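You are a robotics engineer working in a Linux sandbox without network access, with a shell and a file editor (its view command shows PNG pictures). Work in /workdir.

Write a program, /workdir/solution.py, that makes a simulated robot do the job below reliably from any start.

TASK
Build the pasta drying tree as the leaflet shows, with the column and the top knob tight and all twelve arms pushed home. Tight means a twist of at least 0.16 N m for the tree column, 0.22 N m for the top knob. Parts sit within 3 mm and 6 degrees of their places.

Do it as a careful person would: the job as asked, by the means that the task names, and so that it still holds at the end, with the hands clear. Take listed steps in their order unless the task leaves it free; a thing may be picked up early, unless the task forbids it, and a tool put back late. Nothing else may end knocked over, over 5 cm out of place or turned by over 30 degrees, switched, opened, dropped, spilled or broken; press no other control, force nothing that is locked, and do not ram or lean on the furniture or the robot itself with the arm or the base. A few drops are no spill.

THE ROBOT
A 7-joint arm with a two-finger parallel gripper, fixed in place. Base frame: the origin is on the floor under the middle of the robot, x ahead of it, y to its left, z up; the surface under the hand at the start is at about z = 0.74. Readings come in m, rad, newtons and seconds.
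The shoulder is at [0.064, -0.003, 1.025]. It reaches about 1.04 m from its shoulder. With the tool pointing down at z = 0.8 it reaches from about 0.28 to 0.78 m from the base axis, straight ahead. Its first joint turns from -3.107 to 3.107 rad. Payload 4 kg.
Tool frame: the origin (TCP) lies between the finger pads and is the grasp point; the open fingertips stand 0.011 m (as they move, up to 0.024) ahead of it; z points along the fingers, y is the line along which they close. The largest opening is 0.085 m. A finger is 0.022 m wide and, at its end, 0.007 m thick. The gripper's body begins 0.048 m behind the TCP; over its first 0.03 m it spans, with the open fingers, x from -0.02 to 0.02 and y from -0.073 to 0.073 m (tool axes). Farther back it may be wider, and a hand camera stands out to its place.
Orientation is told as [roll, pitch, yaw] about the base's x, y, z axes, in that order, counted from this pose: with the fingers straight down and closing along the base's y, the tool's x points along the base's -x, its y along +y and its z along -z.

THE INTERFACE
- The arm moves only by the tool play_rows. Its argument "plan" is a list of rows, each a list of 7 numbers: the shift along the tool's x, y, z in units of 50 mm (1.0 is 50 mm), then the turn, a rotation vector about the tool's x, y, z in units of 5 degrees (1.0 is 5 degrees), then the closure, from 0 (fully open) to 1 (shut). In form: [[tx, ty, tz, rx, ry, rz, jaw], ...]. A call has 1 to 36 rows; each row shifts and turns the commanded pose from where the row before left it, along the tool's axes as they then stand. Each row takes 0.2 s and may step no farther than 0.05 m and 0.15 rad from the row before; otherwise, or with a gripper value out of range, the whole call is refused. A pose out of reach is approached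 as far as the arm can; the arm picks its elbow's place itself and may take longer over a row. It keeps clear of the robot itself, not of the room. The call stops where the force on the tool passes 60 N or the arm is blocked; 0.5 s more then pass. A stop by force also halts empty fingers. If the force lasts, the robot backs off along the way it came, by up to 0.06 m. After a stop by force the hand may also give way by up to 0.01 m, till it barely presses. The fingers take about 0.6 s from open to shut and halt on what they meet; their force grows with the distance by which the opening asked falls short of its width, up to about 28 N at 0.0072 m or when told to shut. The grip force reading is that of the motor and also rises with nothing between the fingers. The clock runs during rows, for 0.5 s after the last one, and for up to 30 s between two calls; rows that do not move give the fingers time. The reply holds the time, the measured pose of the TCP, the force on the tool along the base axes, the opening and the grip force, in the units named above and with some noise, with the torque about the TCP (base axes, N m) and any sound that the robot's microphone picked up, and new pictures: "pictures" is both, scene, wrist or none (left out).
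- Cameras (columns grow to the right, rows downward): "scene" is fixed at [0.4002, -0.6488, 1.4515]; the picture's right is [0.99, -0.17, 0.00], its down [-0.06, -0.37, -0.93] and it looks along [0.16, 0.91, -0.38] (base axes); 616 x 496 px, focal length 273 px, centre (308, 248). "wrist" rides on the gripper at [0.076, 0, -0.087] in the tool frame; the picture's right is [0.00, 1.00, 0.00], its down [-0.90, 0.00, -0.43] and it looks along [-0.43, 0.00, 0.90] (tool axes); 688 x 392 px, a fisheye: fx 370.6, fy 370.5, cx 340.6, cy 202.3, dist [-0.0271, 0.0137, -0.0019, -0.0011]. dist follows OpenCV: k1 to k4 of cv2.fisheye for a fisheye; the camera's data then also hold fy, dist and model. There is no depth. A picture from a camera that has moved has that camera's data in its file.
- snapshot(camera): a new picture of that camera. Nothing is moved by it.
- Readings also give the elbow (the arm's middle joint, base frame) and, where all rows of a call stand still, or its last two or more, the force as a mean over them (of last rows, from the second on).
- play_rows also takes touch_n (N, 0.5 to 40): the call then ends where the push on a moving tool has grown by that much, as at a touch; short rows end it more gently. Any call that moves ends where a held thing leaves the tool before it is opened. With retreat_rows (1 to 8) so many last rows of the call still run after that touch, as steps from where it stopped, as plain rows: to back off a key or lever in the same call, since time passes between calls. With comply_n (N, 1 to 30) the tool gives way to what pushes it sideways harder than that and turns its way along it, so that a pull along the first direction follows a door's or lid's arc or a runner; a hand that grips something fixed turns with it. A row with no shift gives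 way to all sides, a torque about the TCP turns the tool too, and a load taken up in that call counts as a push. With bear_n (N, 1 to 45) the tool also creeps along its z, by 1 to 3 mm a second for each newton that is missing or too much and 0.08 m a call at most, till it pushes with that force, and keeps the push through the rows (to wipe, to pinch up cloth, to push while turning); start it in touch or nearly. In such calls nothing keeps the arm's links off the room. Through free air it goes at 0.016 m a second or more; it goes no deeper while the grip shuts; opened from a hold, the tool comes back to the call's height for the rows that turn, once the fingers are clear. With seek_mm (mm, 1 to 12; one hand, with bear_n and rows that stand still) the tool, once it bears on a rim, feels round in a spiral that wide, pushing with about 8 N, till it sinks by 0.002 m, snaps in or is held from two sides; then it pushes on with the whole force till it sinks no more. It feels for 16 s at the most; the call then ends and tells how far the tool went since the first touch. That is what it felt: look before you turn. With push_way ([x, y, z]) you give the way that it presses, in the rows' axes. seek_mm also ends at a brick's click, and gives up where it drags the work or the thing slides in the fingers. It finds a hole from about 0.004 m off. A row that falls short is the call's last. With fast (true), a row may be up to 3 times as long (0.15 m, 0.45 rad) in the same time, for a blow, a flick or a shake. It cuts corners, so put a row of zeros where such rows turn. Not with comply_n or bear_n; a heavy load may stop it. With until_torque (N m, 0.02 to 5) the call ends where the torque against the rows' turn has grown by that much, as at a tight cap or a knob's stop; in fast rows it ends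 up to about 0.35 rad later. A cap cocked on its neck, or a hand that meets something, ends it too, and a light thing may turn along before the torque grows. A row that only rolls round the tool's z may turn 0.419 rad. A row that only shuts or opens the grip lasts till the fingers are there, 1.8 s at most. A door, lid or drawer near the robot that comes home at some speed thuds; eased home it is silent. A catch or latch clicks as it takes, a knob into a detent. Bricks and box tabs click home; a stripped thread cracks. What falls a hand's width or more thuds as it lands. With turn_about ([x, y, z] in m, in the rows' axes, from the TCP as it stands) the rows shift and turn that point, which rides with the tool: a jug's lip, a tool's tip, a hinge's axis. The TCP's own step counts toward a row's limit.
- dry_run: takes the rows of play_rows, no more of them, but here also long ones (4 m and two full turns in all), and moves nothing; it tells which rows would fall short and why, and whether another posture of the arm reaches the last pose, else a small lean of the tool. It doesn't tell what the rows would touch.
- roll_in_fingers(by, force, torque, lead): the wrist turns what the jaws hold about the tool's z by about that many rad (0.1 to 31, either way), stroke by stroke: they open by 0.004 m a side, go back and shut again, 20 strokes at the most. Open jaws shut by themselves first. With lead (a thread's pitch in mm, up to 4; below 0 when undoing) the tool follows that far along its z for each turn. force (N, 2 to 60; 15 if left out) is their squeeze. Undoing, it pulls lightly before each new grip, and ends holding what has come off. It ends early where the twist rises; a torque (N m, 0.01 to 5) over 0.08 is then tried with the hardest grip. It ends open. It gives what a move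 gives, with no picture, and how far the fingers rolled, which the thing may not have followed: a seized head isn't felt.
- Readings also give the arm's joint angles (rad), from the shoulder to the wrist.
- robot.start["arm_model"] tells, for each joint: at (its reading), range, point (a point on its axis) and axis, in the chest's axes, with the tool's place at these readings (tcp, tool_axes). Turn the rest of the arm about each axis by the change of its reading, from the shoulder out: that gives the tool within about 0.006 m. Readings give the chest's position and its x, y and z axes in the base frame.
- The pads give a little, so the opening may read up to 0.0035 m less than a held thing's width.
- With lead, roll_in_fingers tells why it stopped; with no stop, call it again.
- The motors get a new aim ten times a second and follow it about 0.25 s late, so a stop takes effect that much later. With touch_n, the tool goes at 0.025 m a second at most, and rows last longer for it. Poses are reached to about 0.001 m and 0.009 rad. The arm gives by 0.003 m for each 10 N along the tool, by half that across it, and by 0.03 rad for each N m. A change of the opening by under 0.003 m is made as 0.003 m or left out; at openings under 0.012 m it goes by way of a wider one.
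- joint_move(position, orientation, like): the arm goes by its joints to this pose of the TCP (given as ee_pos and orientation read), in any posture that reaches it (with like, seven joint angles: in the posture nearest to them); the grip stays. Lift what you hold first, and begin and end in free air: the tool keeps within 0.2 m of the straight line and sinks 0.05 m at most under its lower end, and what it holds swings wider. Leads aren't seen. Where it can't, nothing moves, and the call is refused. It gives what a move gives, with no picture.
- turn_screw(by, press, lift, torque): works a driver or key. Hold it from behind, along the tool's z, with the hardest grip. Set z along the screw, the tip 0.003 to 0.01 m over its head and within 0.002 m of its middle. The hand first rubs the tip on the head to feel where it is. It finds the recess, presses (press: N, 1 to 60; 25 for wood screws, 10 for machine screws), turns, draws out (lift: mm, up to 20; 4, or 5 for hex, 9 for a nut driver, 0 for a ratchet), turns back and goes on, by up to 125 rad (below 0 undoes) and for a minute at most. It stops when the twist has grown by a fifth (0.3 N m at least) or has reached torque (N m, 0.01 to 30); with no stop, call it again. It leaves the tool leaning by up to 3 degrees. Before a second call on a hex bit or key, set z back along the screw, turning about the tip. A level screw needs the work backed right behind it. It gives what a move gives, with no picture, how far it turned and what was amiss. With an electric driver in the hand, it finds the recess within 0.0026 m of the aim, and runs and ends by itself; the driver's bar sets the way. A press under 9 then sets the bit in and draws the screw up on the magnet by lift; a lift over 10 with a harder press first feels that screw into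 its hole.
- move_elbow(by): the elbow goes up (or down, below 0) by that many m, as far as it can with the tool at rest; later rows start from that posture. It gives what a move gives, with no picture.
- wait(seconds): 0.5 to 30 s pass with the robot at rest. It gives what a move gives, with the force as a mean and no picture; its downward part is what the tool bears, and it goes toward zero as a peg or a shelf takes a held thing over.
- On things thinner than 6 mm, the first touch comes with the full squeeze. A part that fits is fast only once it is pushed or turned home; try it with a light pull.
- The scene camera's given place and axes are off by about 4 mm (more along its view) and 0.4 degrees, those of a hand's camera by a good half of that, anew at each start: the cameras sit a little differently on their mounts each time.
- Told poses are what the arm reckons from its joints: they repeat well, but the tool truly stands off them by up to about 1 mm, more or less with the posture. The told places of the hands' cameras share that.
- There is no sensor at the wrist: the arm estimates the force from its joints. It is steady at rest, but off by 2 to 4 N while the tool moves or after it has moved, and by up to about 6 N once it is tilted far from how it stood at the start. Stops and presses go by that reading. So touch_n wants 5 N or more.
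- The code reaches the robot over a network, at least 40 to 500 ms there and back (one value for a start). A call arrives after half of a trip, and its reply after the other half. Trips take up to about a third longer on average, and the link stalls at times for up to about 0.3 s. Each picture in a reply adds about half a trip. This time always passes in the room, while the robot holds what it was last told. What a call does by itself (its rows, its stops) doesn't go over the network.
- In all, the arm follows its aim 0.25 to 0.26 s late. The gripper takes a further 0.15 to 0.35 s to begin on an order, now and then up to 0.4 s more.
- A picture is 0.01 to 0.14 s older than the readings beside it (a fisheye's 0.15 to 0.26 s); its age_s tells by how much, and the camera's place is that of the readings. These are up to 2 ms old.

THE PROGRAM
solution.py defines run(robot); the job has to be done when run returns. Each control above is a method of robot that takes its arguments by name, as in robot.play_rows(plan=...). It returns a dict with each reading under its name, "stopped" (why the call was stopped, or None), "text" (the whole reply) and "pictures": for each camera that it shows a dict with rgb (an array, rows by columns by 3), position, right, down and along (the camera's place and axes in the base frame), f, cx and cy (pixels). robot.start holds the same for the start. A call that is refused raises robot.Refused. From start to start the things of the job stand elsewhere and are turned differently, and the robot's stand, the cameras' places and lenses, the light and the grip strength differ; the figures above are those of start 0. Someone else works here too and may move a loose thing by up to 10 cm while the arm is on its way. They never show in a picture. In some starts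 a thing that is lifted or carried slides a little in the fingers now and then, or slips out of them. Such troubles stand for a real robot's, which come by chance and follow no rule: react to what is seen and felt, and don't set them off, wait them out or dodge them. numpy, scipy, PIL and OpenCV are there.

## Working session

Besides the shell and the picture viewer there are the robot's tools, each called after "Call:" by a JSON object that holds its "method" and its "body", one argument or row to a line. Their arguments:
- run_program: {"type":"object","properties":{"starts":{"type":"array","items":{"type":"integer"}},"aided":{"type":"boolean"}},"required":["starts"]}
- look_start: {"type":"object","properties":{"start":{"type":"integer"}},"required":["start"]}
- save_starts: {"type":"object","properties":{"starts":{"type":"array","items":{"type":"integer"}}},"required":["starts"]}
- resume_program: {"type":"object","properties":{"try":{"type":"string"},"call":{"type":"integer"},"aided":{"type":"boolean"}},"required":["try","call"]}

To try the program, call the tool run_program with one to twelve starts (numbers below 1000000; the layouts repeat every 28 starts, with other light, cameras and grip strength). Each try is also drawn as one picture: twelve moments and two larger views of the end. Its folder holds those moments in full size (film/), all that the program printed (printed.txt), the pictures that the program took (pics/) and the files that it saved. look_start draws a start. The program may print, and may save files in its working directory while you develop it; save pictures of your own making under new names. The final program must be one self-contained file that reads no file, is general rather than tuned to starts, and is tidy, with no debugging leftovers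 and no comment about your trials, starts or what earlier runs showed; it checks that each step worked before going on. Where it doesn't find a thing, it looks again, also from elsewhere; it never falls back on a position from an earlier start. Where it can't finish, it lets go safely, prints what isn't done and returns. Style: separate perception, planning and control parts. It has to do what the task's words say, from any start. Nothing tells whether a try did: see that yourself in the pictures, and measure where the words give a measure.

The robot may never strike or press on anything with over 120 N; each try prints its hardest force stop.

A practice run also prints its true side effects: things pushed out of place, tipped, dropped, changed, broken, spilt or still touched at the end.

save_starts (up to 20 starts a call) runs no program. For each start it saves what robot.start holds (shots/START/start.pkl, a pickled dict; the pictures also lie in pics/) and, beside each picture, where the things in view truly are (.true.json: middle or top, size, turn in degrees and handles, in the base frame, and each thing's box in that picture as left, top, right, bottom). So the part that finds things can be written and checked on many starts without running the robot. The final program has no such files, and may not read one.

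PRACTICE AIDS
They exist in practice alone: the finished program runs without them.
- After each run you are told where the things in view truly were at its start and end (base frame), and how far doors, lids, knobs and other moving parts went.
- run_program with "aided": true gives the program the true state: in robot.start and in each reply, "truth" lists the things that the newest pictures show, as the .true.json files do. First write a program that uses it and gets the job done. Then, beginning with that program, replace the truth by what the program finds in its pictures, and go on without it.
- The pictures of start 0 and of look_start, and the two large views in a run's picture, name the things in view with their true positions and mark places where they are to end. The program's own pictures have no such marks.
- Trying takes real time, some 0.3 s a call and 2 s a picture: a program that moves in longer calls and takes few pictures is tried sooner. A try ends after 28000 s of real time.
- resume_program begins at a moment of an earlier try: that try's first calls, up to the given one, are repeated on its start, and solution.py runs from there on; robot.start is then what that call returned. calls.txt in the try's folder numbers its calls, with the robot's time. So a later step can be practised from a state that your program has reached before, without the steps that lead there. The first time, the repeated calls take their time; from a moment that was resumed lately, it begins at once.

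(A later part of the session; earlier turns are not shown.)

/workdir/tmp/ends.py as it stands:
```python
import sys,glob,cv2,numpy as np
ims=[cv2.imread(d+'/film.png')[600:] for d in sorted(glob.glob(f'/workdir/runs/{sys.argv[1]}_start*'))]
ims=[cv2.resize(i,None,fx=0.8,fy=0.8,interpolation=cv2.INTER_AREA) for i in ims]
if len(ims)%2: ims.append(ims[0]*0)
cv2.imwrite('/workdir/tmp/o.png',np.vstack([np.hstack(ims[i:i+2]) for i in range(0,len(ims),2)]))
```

```bash
cd /workdir; ls; ls runs | tail -20; ls runs/080_start640 runs/080_start640/pics | head -80; tail -30 runs/080_start640/calls.txt; cat runs/080_start640/printed.txt
```

```text
build.sh
exp
pics
runs
shots
solution.py
src
start0
tmp
075_start625
075_start626
076_start626
077_start626
078_start627
078_start628
078_start629
078_start630
079_start631
079_start632
079_start633
079_start634
079_start635
079_start636
080_start637
080_start638
080_start639
080_start640
080_start641
080_start642
runs/080_start640:
calls.txt
film
film.png
pics
printed.txt
solution.py

runs/080_start640/pics:
000_scene.json
000_scene.png
000_wrist.json
000_wrist.png
005_wrist.json
005_wrist.png
007_wrist.json
007_wrist.png
010_wrist.json
010_wrist.png
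012_wrist.json
012_wrist.png
015_wrist.json
015_wrist.png
017_wrist.json
017_wrist.png
020_wrist.json
020_wrist.png
024_wrist.json
024_wrist.png
026_wrist.json
026_wrist.png
029_wrist.json
029_wrist.png
031_wrist.json
031_wrist.png
034_wrist.json
034_wrist.png
038_wrist.json
038_wrist.png
040_wrist.json
040_wrist.png
043_wrist.json
043_wrist.png
050_wrist.json
050_wrist.png
058_wrist.json
058_wrist.png
091_wrist.json
091_wrist.png
093_wrist.json
093_wrist.png
096_wrist.json
096_wrist.png
103_wrist.json
103_wrist.png
111_wrist.json
111_wrist.png
115_wrist.json
115_wrist.png
121_wrist.json
121_wrist.png
129_wrist.json
129_wrist.png
131_wrist.json
131_wrist.png
138_wrist.json
138_wrist.png
145_wrist.json
145_wrist.png
148_wrist.json
148_wrist.png
154_wrist.json
154_wrist.png
162_wrist.json
162_wrist.png
164_wrist.json
164_wrist.png
170_wrist.json
170_wrist.png
178_wrist.json
508 1298.2 s play_rows
509 1299.0 s play_rows
510 1301.7 s play_rows
511 1302.7 s play_rows
512 1304.7 s play_rows
513 1305.7 s play_rows
514 1306.9 s play_rows
515 1308.1 s play_rows
516 1309.5 s play_rows
517 1310.9 s play_rows
518 1312.1 s play_rows
519 1313.1 s play_rows
520 1314.3 s play_rows
521 1316.1 s play_rows
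522 1316.9 s play_rows
523 1322.8 s play_rows
524 1324.2 s move_elbow
525 1325.0 s play_rows
526 1326.7 s play_rows
527 1327.5 s play_rows
528 1329.2 s play_rows
529 1331.3 s play_rows
530 1332.7 s play_rows
531 1334.5 s play_rows
532 1335.3 s play_rows
533 1344.2 s play_rows
534 1345.2 s play_rows
535 1346.0 s play_rows
536 1351.5 s play_rows
537 1352.3 s play_rows
Trouble while fitting arm 4 of the middle hub: the arm has shifted in the fingers.
Trouble while fitting arm 4 of the top hub: the arm has shifted in the fingers.
Trouble while fitting arm 4 of the top hub: the arm cannot be brought to its place as it is held.
Trouble while fitting arm 4 of the top hub: the arm cannot be brought to its place as it is held.
Trouble while fitting arm 4 of the top hub: the arm cannot be brought to its place as it is held.
Trouble while fitting arm 4 of the top hub: the arm cannot be brought to its place as it is held.
Trouble while fitting arm 4 of the top hub: the arm cannot be brought to its place as it is held.
Trouble while fitting arm 4 of the top hub: the arm cannot be brought to its place as it is held.
Trouble while fitting arm 4 of the top hub: the arm cannot be brought to its place as it is held.
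Trouble while fitting arm 4 of the top hub: the arm cannot be brought to its place as it is held.
Trouble while fitting arm 4 of the top hub: the arm cannot be brought to its place as it is held.
Not done: fitting arm 4 of the top hub; checking that all arms are home.
```

```bash
cd /workdir; python3 tmp/ends.py 080; wc -l src/*.py; cat src/80_hands.py
```

```text
    97 src/00_head.py
   263 src/10_geometry.py
   517 src/20_views.py
   320 src/30_finding.py
   233 src/40_planning.py
   438 src/50_grasps.py
   193 src/60_control.py
   301 src/70_looking.py
   433 src/80_hands.py
   184 src/90_job.py
  2979 total
# ======================================================================================
# Control: handling the parts
# ======================================================================================

class Hands:
    """Picks parts up, fits them and lets them go."""

    STROKE, RUNNING_TORQUE, SEATING_TORQUE = 0.9, 0.1, 0.06
    KNOB_HOLD = grasp(KNOB, 0.0, 0.0, KNOB_CENTRE - 0.012)

    def __init__(self, arm, eyes):
        self.arm, self.eyes, self.scene, self.planner = arm, eyes, eyes.scene, eyes.planner

    def go(self, pose, opening=None):
        self.arm.travel(pose, self.scene.obstacles(), opening)

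    # ---- taking and leaving

    def fetch(self, kind, targets):
        """Sees to it that a part of this kind is held with a grasp that suits one of the targets."""
        arm, planner = self.arm, self.planner
        if arm.held and arm.held.kind is kind and planner.placings(arm.held, targets, arm.posture()):
            return
        if arm.held:
            self.put_aside()
        placing = planner.placing_table(kind, targets)
        if placing.max() <= 0:
            raise NoWay(f"the place of the {kind.name} cannot be reached")
        for _ in range(4):
            if self.pick_up(kind, placing):
                return
            upturned = kind is KNOB and any(knob.pose.axis[2] < -0.3 for knob in self.scene.of_kind(KNOB))
            if self.pick_up(kind, planner.placing_table(kind, planner.free_places(kind, arm.pose.p, upturned)[::4])):
                self.put_aside()
            elif parts := self.scene.of_kind(kind):
                self.shove(max(parts, key=self.scene.trust))
            else:
                break
        raise Lost(f"no {kind.name} is seen where it can be picked up")

    def pick_up(self, kind, placing):
        """Picks up a part with a grasp that suits placing; returns whether there was room to take one."""
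        arm, planner = self.arm, self.planner
        for _ in range(4):
            if not (pick := planner.next_pick(kind, placing, arm.posture())):
                break
            trace("pick", kind.name, pick.score, "lean", np.arccos(-pick.grasp.axis[2]), pick.grasp.p * 1e3)
            views = self.examine(pick)
            part = self.eyes.refit(pick.part, views)
            as_thought = abs(part.pose.axis @ pick.part.pose.axis) > 0.95
            if as_thought and (pick := planner.best_pick(part, placing, arm.posture())):
                trace("   anew", pick.score, pick.opening * 1e3, "lean", np.arccos(-pick.grasp.axis[2]), pick.grasp.p * 1e3)
                if kind is HUB:
                    pick = pick.spun(self.eyes.hole_turn(Part(HUB, pick.frame), views) or 0.0)
                self.lift(pick)
                return True
        return False

    def examine(self, pick):
        """Close views of the part to be picked; the last one is from the start of the pick."""
        kind, views = pick.part.kind, []
        start = pick.tool.advanced(-self.planner.BACK_OFF)
        if not pick.part.plumb:
            options = list(itertools.product((-0.09, 0.09, -0.06, 0.06, 0.0), (0.02, 0.07, 0.14)))
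            poses = [start.shifted(aside * start.R[:, 1] + rise * UP) for aside, rise in options]
            costs = [3 * rise - 6 * abs(aside) for aside, rise in options]
            views.append(self.eyes.look_from(poses, costs, pick.opening))
        elif kind is HUB and unit(start.world(CAMERA_PLACE) - pick.part.middle)[2] > 0.75:
            views.append(self.eyes.look_at(pick.part.middle, bearing(start.R[:, 0]), 0.9, 0.18))
        self.go(start, pick.opening)
        return views + [self.eyes.look()]

    def lift(self, pick):
        part, start = pick.part, pick.tool.advanced(-self.planner.BACK_OFF)
        if np.any(np.array([*self.arm.pose.gap(start), abs(self.arm.opening - pick.opening)]) > (0.02, 0.12, 0.005)):
            self.go(start, pick.opening)
        try:
            self.take_hold(part.kind, pick.frame, pick.grasp)
        except Lost:
            self.scene.misses.append(part.middle)
            raise
        self.scene.loose.remove(part)
        self.arm.move(self.arm.aim.shifted(self.planner.LIFT * UP), step=0.012)

    def shove(self, part):
        """Pushes a part that cannot be picked up towards where it can, and looks where it has gone."""
        arm, eyes = self.arm, self.eyes
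        part = eyes.refit(part, eyes.look_across(part))
        push, (above, *path) = ShovePlanner(self.planner, part).plan()
        trace("shove", part.middle * 1e3, path[0].p * 1e3, push.length * push.way * 1e3, push.turn, path[0].R.T.ravel())
        arm.grip(0)
        self.go(above)
        for pose in path:
            if arm.push(pose, step=0.004, touch_n=7):
                break
        trace("shoved", (arm.pose.p - path[-1].p) * 1e3, arm.force)
        arm.move(arm.pose.shifted(-0.004 * push.way))
        arm.move(arm.aim.shifted(above.p - path[0].p))
        eyes.take_stock(eyes.look_across(push.outcome(part)) + eyes.sweep())

    def approach(self, pose):
        """Brings the open fingers round a part, the last stretch ready to stop at a touch."""
        self.arm.move(pose.advanced(-0.03))
        if self.arm.push(pose, step=0.005, touch_n=9) and self.arm.pose.gap(pose)[0] > 0.003:
            self.arm.move(pose.advanced(-0.05))
            raise Lost("the fingers met something on their way to a part")

    def close_on(self, kind, opening=0.0):
        self.arm.grip(opening)
        if not self.arm.grips(kind):
            width = self.arm.opening
            self.let_go(kind)
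            raise Lost(f"the fingers closed to {1000 * width:.0f} mm and not on the {kind.name}")

    def take_hold(self, kind, frame, hold):
        """Grasps a part with this pose, so that it can be carried."""
        self.approach(frame @ hold)
        self.close_on(kind)
        error = (frame @ hold).inverse() @ self.arm.pose
        self.arm.held = Held(kind, hold @ Pose(error.p * (1, 0, 1), about(1, turn_vector(error.R)[1])))

    def let_go(self, kind):
        """Opens the fingers and draws them back."""
        self.arm.held = None
        self.arm.grip(open_width(kind))
        self.arm.move(self.arm.aim.advanced(-self.planner.RETREAT), step=0.012)

    def bring(self, targets):
        """Carries the held part to the way in of one of the targets; returns the part's pose at that target."""
        held = self.arm.held
        for target, frame in self.planner.placings(held, targets, self.arm.posture())[:6]:
            with contextlib.suppress(NoWay):
                self.go((frame @ held.grasp).shifted(target.way_out))
                return frame
        raise BadGrip(f"the {held.kind.name} cannot be brought to its place as it is held")

    def put_aside(self):
        """Sets the held part down on a free spot of the table; on its side if it cannot be stood up as it is held."""
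        arm, held = self.arm, self.arm.held
        try:
            frame = self.bring(self.planner.free_places(held.kind, arm.pose.p))
        except BadGrip:
            frame = self.bring(self.planner.free_places(held.kind, arm.pose.p, on_side=True))
        arm.move((frame @ held.grasp).shifted(0.03 * UP), step=0.012)
        arm.push((frame @ held.grasp).shifted(-(SET_DOWN_GAP + 0.003) * UP), step=0.004, touch_n=6)
        arm.push(arm.pose.shifted(0.002 * UP))
        self.scene.loose.append(Part(held.kind, frame.shifted(-SET_DOWN_GAP * UP), 1.0))
        self.let_go(held.kind)

    # ---- the parts on the axis of the tree

    def foot_height(self):
        return self.arm.load().pose.p[2]

    def hover(self, target, post, in_doubt):
        """Brings the held part over the post, which has to be seen there; returns the part's pose at the target."""
        def centred(pose):
            return Pose(self.scene.on_axis(pose.p[2]), pose.R)

        frame = self.bring([replace(target, pose=centred(target.pose))])
        if self.eyes.sight_post(replace(post, pose=centred(post.pose)), in_doubt):
            frame = self.bring([replace(target, pose=centred(target.pose))])
        return centred(frame)

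    def find_post(self, frame, top, tries):
        """Lowers the held part until the post with this top is in its bore.

        Returns the tool's pose for the part at the frame, or None if the bore was not found.
        The knob has to sink the furthest, because the rim of its bore also lets it sink when it is held askew.
        """
        arm, inside = self.arm, top - frame.p[2]
        enough = 0.75 * inside if arm.held.kind is KNOB else min(0.009, inside / 2)
        across = unit(at_height(arm.pose.R[:, 1], 0))
        for offset in search_offsets(0.0018 * np.cross(UP, across), 0.0018 * across, tries):
            seated = (frame @ arm.held.grasp).shifted(offset)
            above = seated.shifted((inside + 0.005) * UP)
            arm.move(above)
            arm.push(above.shifted(-min(0.02, inside + 0.0115) * UP), step=0.003, touch_n=6)
            trace("peck", offset * 1e3, (self.foot_height() - top) * 1e3, arm.force)
            if self.foot_height() < top - enough:
                return seated
            if self.foot_height() > top + 0.003:
                break
            arm.move(above)
        arm.move(above.shifted(0.02 * UP))
        return None

    def lower(self, seated, rest):
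        """Lowers the held part along its post until something bears it at about this height.

        A part that is held aslant binds on the post; it is eased up and tried at other tilts.
        """
        arm, foot = self.arm, self.arm.held.part(seated).pose.p
        across = unit(at_height(seated.R[:, 1], 0))
        for tilt in search_offsets(0.04 * across, 0.03 * np.cross(UP, across), 11):
            tilted = seated.turned(foot, tilt)
            if tilt.any():
                trace("   binds", (self.foot_height() - rest) * 1e3, tilt * 100)
                arm.push(tilted.shifted((self.foot_height() + 0.003 - rest) * UP))
            for _ in range(2):
                arm.push(tilted.shifted(-0.007 * UP), step=0.005, touch_n=8)
                if self.foot_height() < rest + 0.006:
                    return

    def mount(self, kind, post, rest, yaw=0.0):
        """Fetches a part and leaves it on the post, with its foot at the height rest."""
        arm, top = self.arm, post.pose.p[2] + post.kind.length
        clear = top + (0.045 if kind is COLUMN else 0.025)
        target = Target(upright(self.scene.on_axis(rest), yaw), (clear - rest) * UP, kind is HUB)
        self.fetch(kind, [target])
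        frame = target.pose
        try:
            for in_doubt, tries in ((False, 5), (True, 25)):
                frame = self.hover(target, post, in_doubt)
                if seated := self.find_post(frame, top, tries):
                    break
            else:
                raise BadGrip(f"the {kind.name} does not go on its post")
            if top - rest > FREE_DROP + 0.001:
                self.lower(seated, rest)
            trace("rest", (self.foot_height() - rest) * 1e3, arm.force)
            if self.foot_height() < rest - 0.0045:
                arm.move(arm.pose.shifted((clear - self.foot_height()) * UP))
                raise Lost(f"there is nothing under the {kind.name}")
            arm.push(arm.pose.shifted(0.0012 * UP))
        except Lost:
            if arm.held or level_distance(arm.pose.p, frame.p) > 0.05:
                raise
        self.scene.mounted.append(Part(kind, frame))
        self.let_go(kind)

    def reach_round(self, part, holds, turn):
        """Brings the open fingers round a mounted part for turning it; earlier holds are preferred."""
        frame, hold = self.planner.mounted_grip(
            part, stack(holds), 0.1 * np.arange(len(holds)), self.arm.posture(), turn)
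        self.go((frame @ hold).advanced(-self.planner.RETREAT), max(open_width(part.kind), 0.04))
        self.approach(frame @ hold)
        return frame, hold

    def turn_hub(self, hub, turn):
        """Turns a hub that sits on the rod."""
        holds = [grasp(HUB, lean, -0.005, level, high)
                 for lean, level in ((1.4, 0.013), (1.2, 0.01), (1.0, 0.007), (0.8, 0.004)) for high in (False, True)]
        frame, hold = self.reach_round(hub, holds, turn)
        self.close_on(HUB)
        self.arm.play([frame @ spin(angle) @ hold for angle in np.linspace(0, turn, int(abs(turn) / 0.06) + 2)[1:]])
        hub.pose = hub.pose @ spin(turn)
        self.let_go(HUB)

    # ---- the threads

    def spin_down(self, part, hold, seat, torque):
        """Rolls a part down its thread to the height seat; returns whether the twist rose to the torque there.

        The open fingers stay round it.
        """
        left, stop = 2 * np.pi * (part.pose.p[2] - seat) / THREAD_PITCH + 8, None
        self.reach_round(part, [hold], -1.5)
        while left > 2 and not stop:
            self.arm.keep_elbow_up(0.05)
            angle, stop = self.arm.roll(min(left, 12.0), torque if left < 21 else self.RUNNING_TORQUE)
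            left -= max(angle, 1.0)
        part.pose = upright(self.scene.on_axis(seat))
        return TORQUE_MET in (stop or "")

    def seat_knob(self, knob):
        """Screws the knob down until it barely bears, so that it still comes loose before the column does."""
        self.spin_down(knob, self.KNOB_HOLD, stack_height(3), self.SEATING_TORQUE)
        self.let_go(KNOB)

    def ease_knob(self, knob):
        """Undoes the seated knob by a third of a turn, which frees the hubs."""
        self.reach_round(knob, [self.KNOB_HOLD], 1.5)
        self.arm.roll(-2.0, 5 * self.SEATING_TORQUE)
        self.let_go(KNOB)

    def screw_knob(self, knob):
        """Screws the knob on and, once it bears its torque, well beyond that; returns whether it is tight."""
        tight = self.spin_down(knob, self.KNOB_HOLD, stack_height(3), KNOB_TORQUE)
        for margin in (1.8, 1.8, 1.4):
            if not tight or self.arm.roll(1.0, margin * KNOB_TORQUE)[1]:
                break
        self.let_go(KNOB)
        return tight

    def screw_column(self, column):
        """Spins the column down by its rod and tightens it by its shaft; returns whether it is tight.

        The torque on a leaning hand is only roughly known. So two short strokes in a row have to meet about twice
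        the torque, and a last one goes on until the fingers slip, with a grip too light to turn the base.
        """
        self.spin_down(column, grasp(ROD, 0.0, 0.0, COLUMN.length - 0.035), TABLE_Z + BASE_HEIGHT, self.RUNNING_TORQUE)
        self.let_go(ROD)
        holds = [grasp(COLUMN, lean, -0.009, 0.07) for lean in (0.85, 0.7, 1.1)]
        frame, hold = self.reach_round(column, holds, -self.STROKE)
        turns, firm = [], False
        while not firm and len(turns) < 10 and turns.count(np.inf) < 4:
            turns.append(self.stroke(frame, hold, 1.85 * COLUMN_TORQUE))
            firm = len(turns) > 1 and max(turns[-2:]) < 0.35
        if firm:
            self.stroke(frame, hold, 3.75 * COLUMN_TORQUE, COLUMN.grip_width - 0.005)
        self.let_go(COLUMN)
        return firm

    def stroke(self, frame, hold, torque, opening=0.0):
        """Turns the column slowly and goes back open; returns how soon it met the torque, infinite if it did not."""
        arm = self.arm
        self.close_on(COLUMN, opening)
        stop = arm.play([frame @ spin(-angle) @ hold for angle in np.arange(0.04, self.STROKE, 0.04)],
                        until_torque=torque)
        turned = -turn_vector(arm.pose.R @ (frame @ hold).R.T)[2]
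        trace("tighten", turned, stop, arm.reply["ft_torque"], arm.force, arm.reply["grip_force"])
        arm.grip(open_width(COLUMN))
        arm.play([frame @ spin(-angle) @ hold for angle in np.linspace(turned, 0, int(abs(turned) / 0.1) + 2)[1:]])
        return turned if TORQUE_MET in (stop or "") else np.inf

    # ---- the arms

    def plug_in(self, hub):
        """Fetches an arm and pushes it home in a free hole of the hub."""
        arm, scene = self.arm, self.scene
        targets = [hole_target(hole) for hole in scene.free_holes(hub)]
        self.fetch(ARM, targets)
        self.eyes.look()
        self.eyes.check_held()
        options = self.planner.placings(arm.held, targets, arm.posture())
        if not options:
            raise BadGrip("the arm cannot be brought to a hole as it is held")
        hole = self.eyes.measure_hole(hub, options[0][0].pose.axis)
        frame = self.bring([hole_target(hole)])
        with contextlib.suppress(Lost):
            if not Insertion(arm, frame).from_outside():
                raise Trouble("the arm does not go into its hole")
        self.release_in(hole)

    def release_in(self, hole):
        """Lets an arm go in a hole and looks whether it is home; if in doubt, also from above."""
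        scene = self.scene
        scene.mounted.append(hanging(hole))
        self.let_go(ARM)
        seen = self.eyes.hanging_in(hole, [self.eyes.look()])
        if seen and seen.support > 0.45 and scene.protrusion(seen) < 2 * PROTRUSION:
            scene.mounted[-1] = seen
        else:
            self.eyes.inspect_arms()
            if not any(part.distance(hole.advanced(0.04).p) < 0.004 for part in scene.built(ARM)):
                raise Lost("the arm is not in its hole")

    def push_home(self, part):
        """Takes hold of an arm that stands out of its hole, lifts it level and pushes it to the bottom."""
        holes = [hole for hub in self.scene.built(HUB) for hole in hole_poses(hub.pose)]
        hole = min(holes, key=lambda hole: part.distance(hole.advanced(0.03).p))
        part.support = 0.0
        frame, hold = self.planner.mounted_grip(part, *grasp_choices(ARM), self.arm.posture())
        self.go((frame @ hold).advanced(-self.planner.RETREAT), open_width(ARM))
        self.take_hold(ARM, frame, hold)
        out = max(self.scene.protrusion(part), 0.0)
        level = frame.turned(mouth_of(hole), np.cross(frame.axis, hole.axis))
        self.scene.mounted.remove(part)
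        with contextlib.suppress(Lost):
            self.arm.push(level @ self.arm.held.grasp)
            Insertion(self.arm, level.advanced(-out)).from_inside()
        self.release_in(hole)


class Insertion:
    """Pushes the held arm into a hole by feel; frame is its pose at the bottom. Depths count from there outwards.

    Resistance is the force reading plus a share for how far the tool lags behind its aim, which is less noisy.
    """

    OUTSIDE, ENTERED, NEARLY, PRESSED, FORCED = 0.025, 0.014, 0.0025, -0.0025, -0.0065
    STIFFNESS = 1500.0
    BIAS, TOUCH, RUBBING, BOTTOM = 2.5, 3.9, 5.8, 4.8

    def __init__(self, arm, frame):
        self.arm, self.way, self.home = arm, frame.axis, frame @ arm.held.grasp
        self.tare()

    def tare(self):
        self.free_force, self.free_lag = self.arm.force, self.arm.pose.p - self.arm.aim.p

    @property
    def depth(self):
        return (self.arm.pose.p - self.free_lag - self.home.p) @ self.way

    def press(self, depth, step=0.002):
        """Aims the tip at this depth; returns the resistance."""
        self.arm.push(self.home.shifted(depth * self.way), step)
        force = self.arm.force - self.free_force
        trace("   press", depth * 1e3, "at", self.depth * 1e3, "F",
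              np.array([force @ self.way, force @ np.cross(UP, self.way), force[2]]))
        return force @ self.way + self.STIFFNESS * (self.depth - depth)

    def give_way(self):
        """Follows the sideways force, which would wedge the arm in the hole."""
        force = self.arm.force - self.free_force
        aside = force - (force @ self.way) * self.way
        self.home = self.home.shifted(0.0004 * max(np.linalg.norm(aside) - 1.5, 0) * unit(aside))

    def ease_off(self):
        """Takes the push off: a tree that is let go while it is tipped flings the arm out."""
        for _ in range(5):
            if self.press(self.depth - 0.0005) < self.TOUCH:
                break

    def from_outside(self):
        """Feels for the hole and pushes on to its bottom; returns whether it got there, else it draws out."""
        first = self.home
        for offset in search_offsets(0.0018 * UP, 0.0018 * np.cross(UP, self.way), 13):
            self.home = first.shifted(offset)
            self.press(self.OUTSIDE, 0.006)
            self.tare()
            trace("probe", offset * 1e3)
            if self.press(self.ENTERED) < self.RUBBING and self.from_inside():
                return True
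            self.press(self.OUTSIDE, 0.005)
        self.press(0.035, 0.006)
        return False

    def from_inside(self):
        """Pushes on until something does more than rub; returns whether that was at the depth of the bottom."""
        for depth in np.arange(self.NEARLY, max(self.depth - 0.002, 2 * self.NEARLY), 0.0045)[::-1]:
            self.give_way()
            if (nearly := self.press(depth, 0.004)) > self.RUBBING:
                self.ease_off()
                return False
        self.give_way()
        felt = any(self.press(depth) > min(nearly, self.BIAS) + self.BOTTOM for depth in (self.PRESSED, self.FORCED))
        self.ease_off()
        return felt
```

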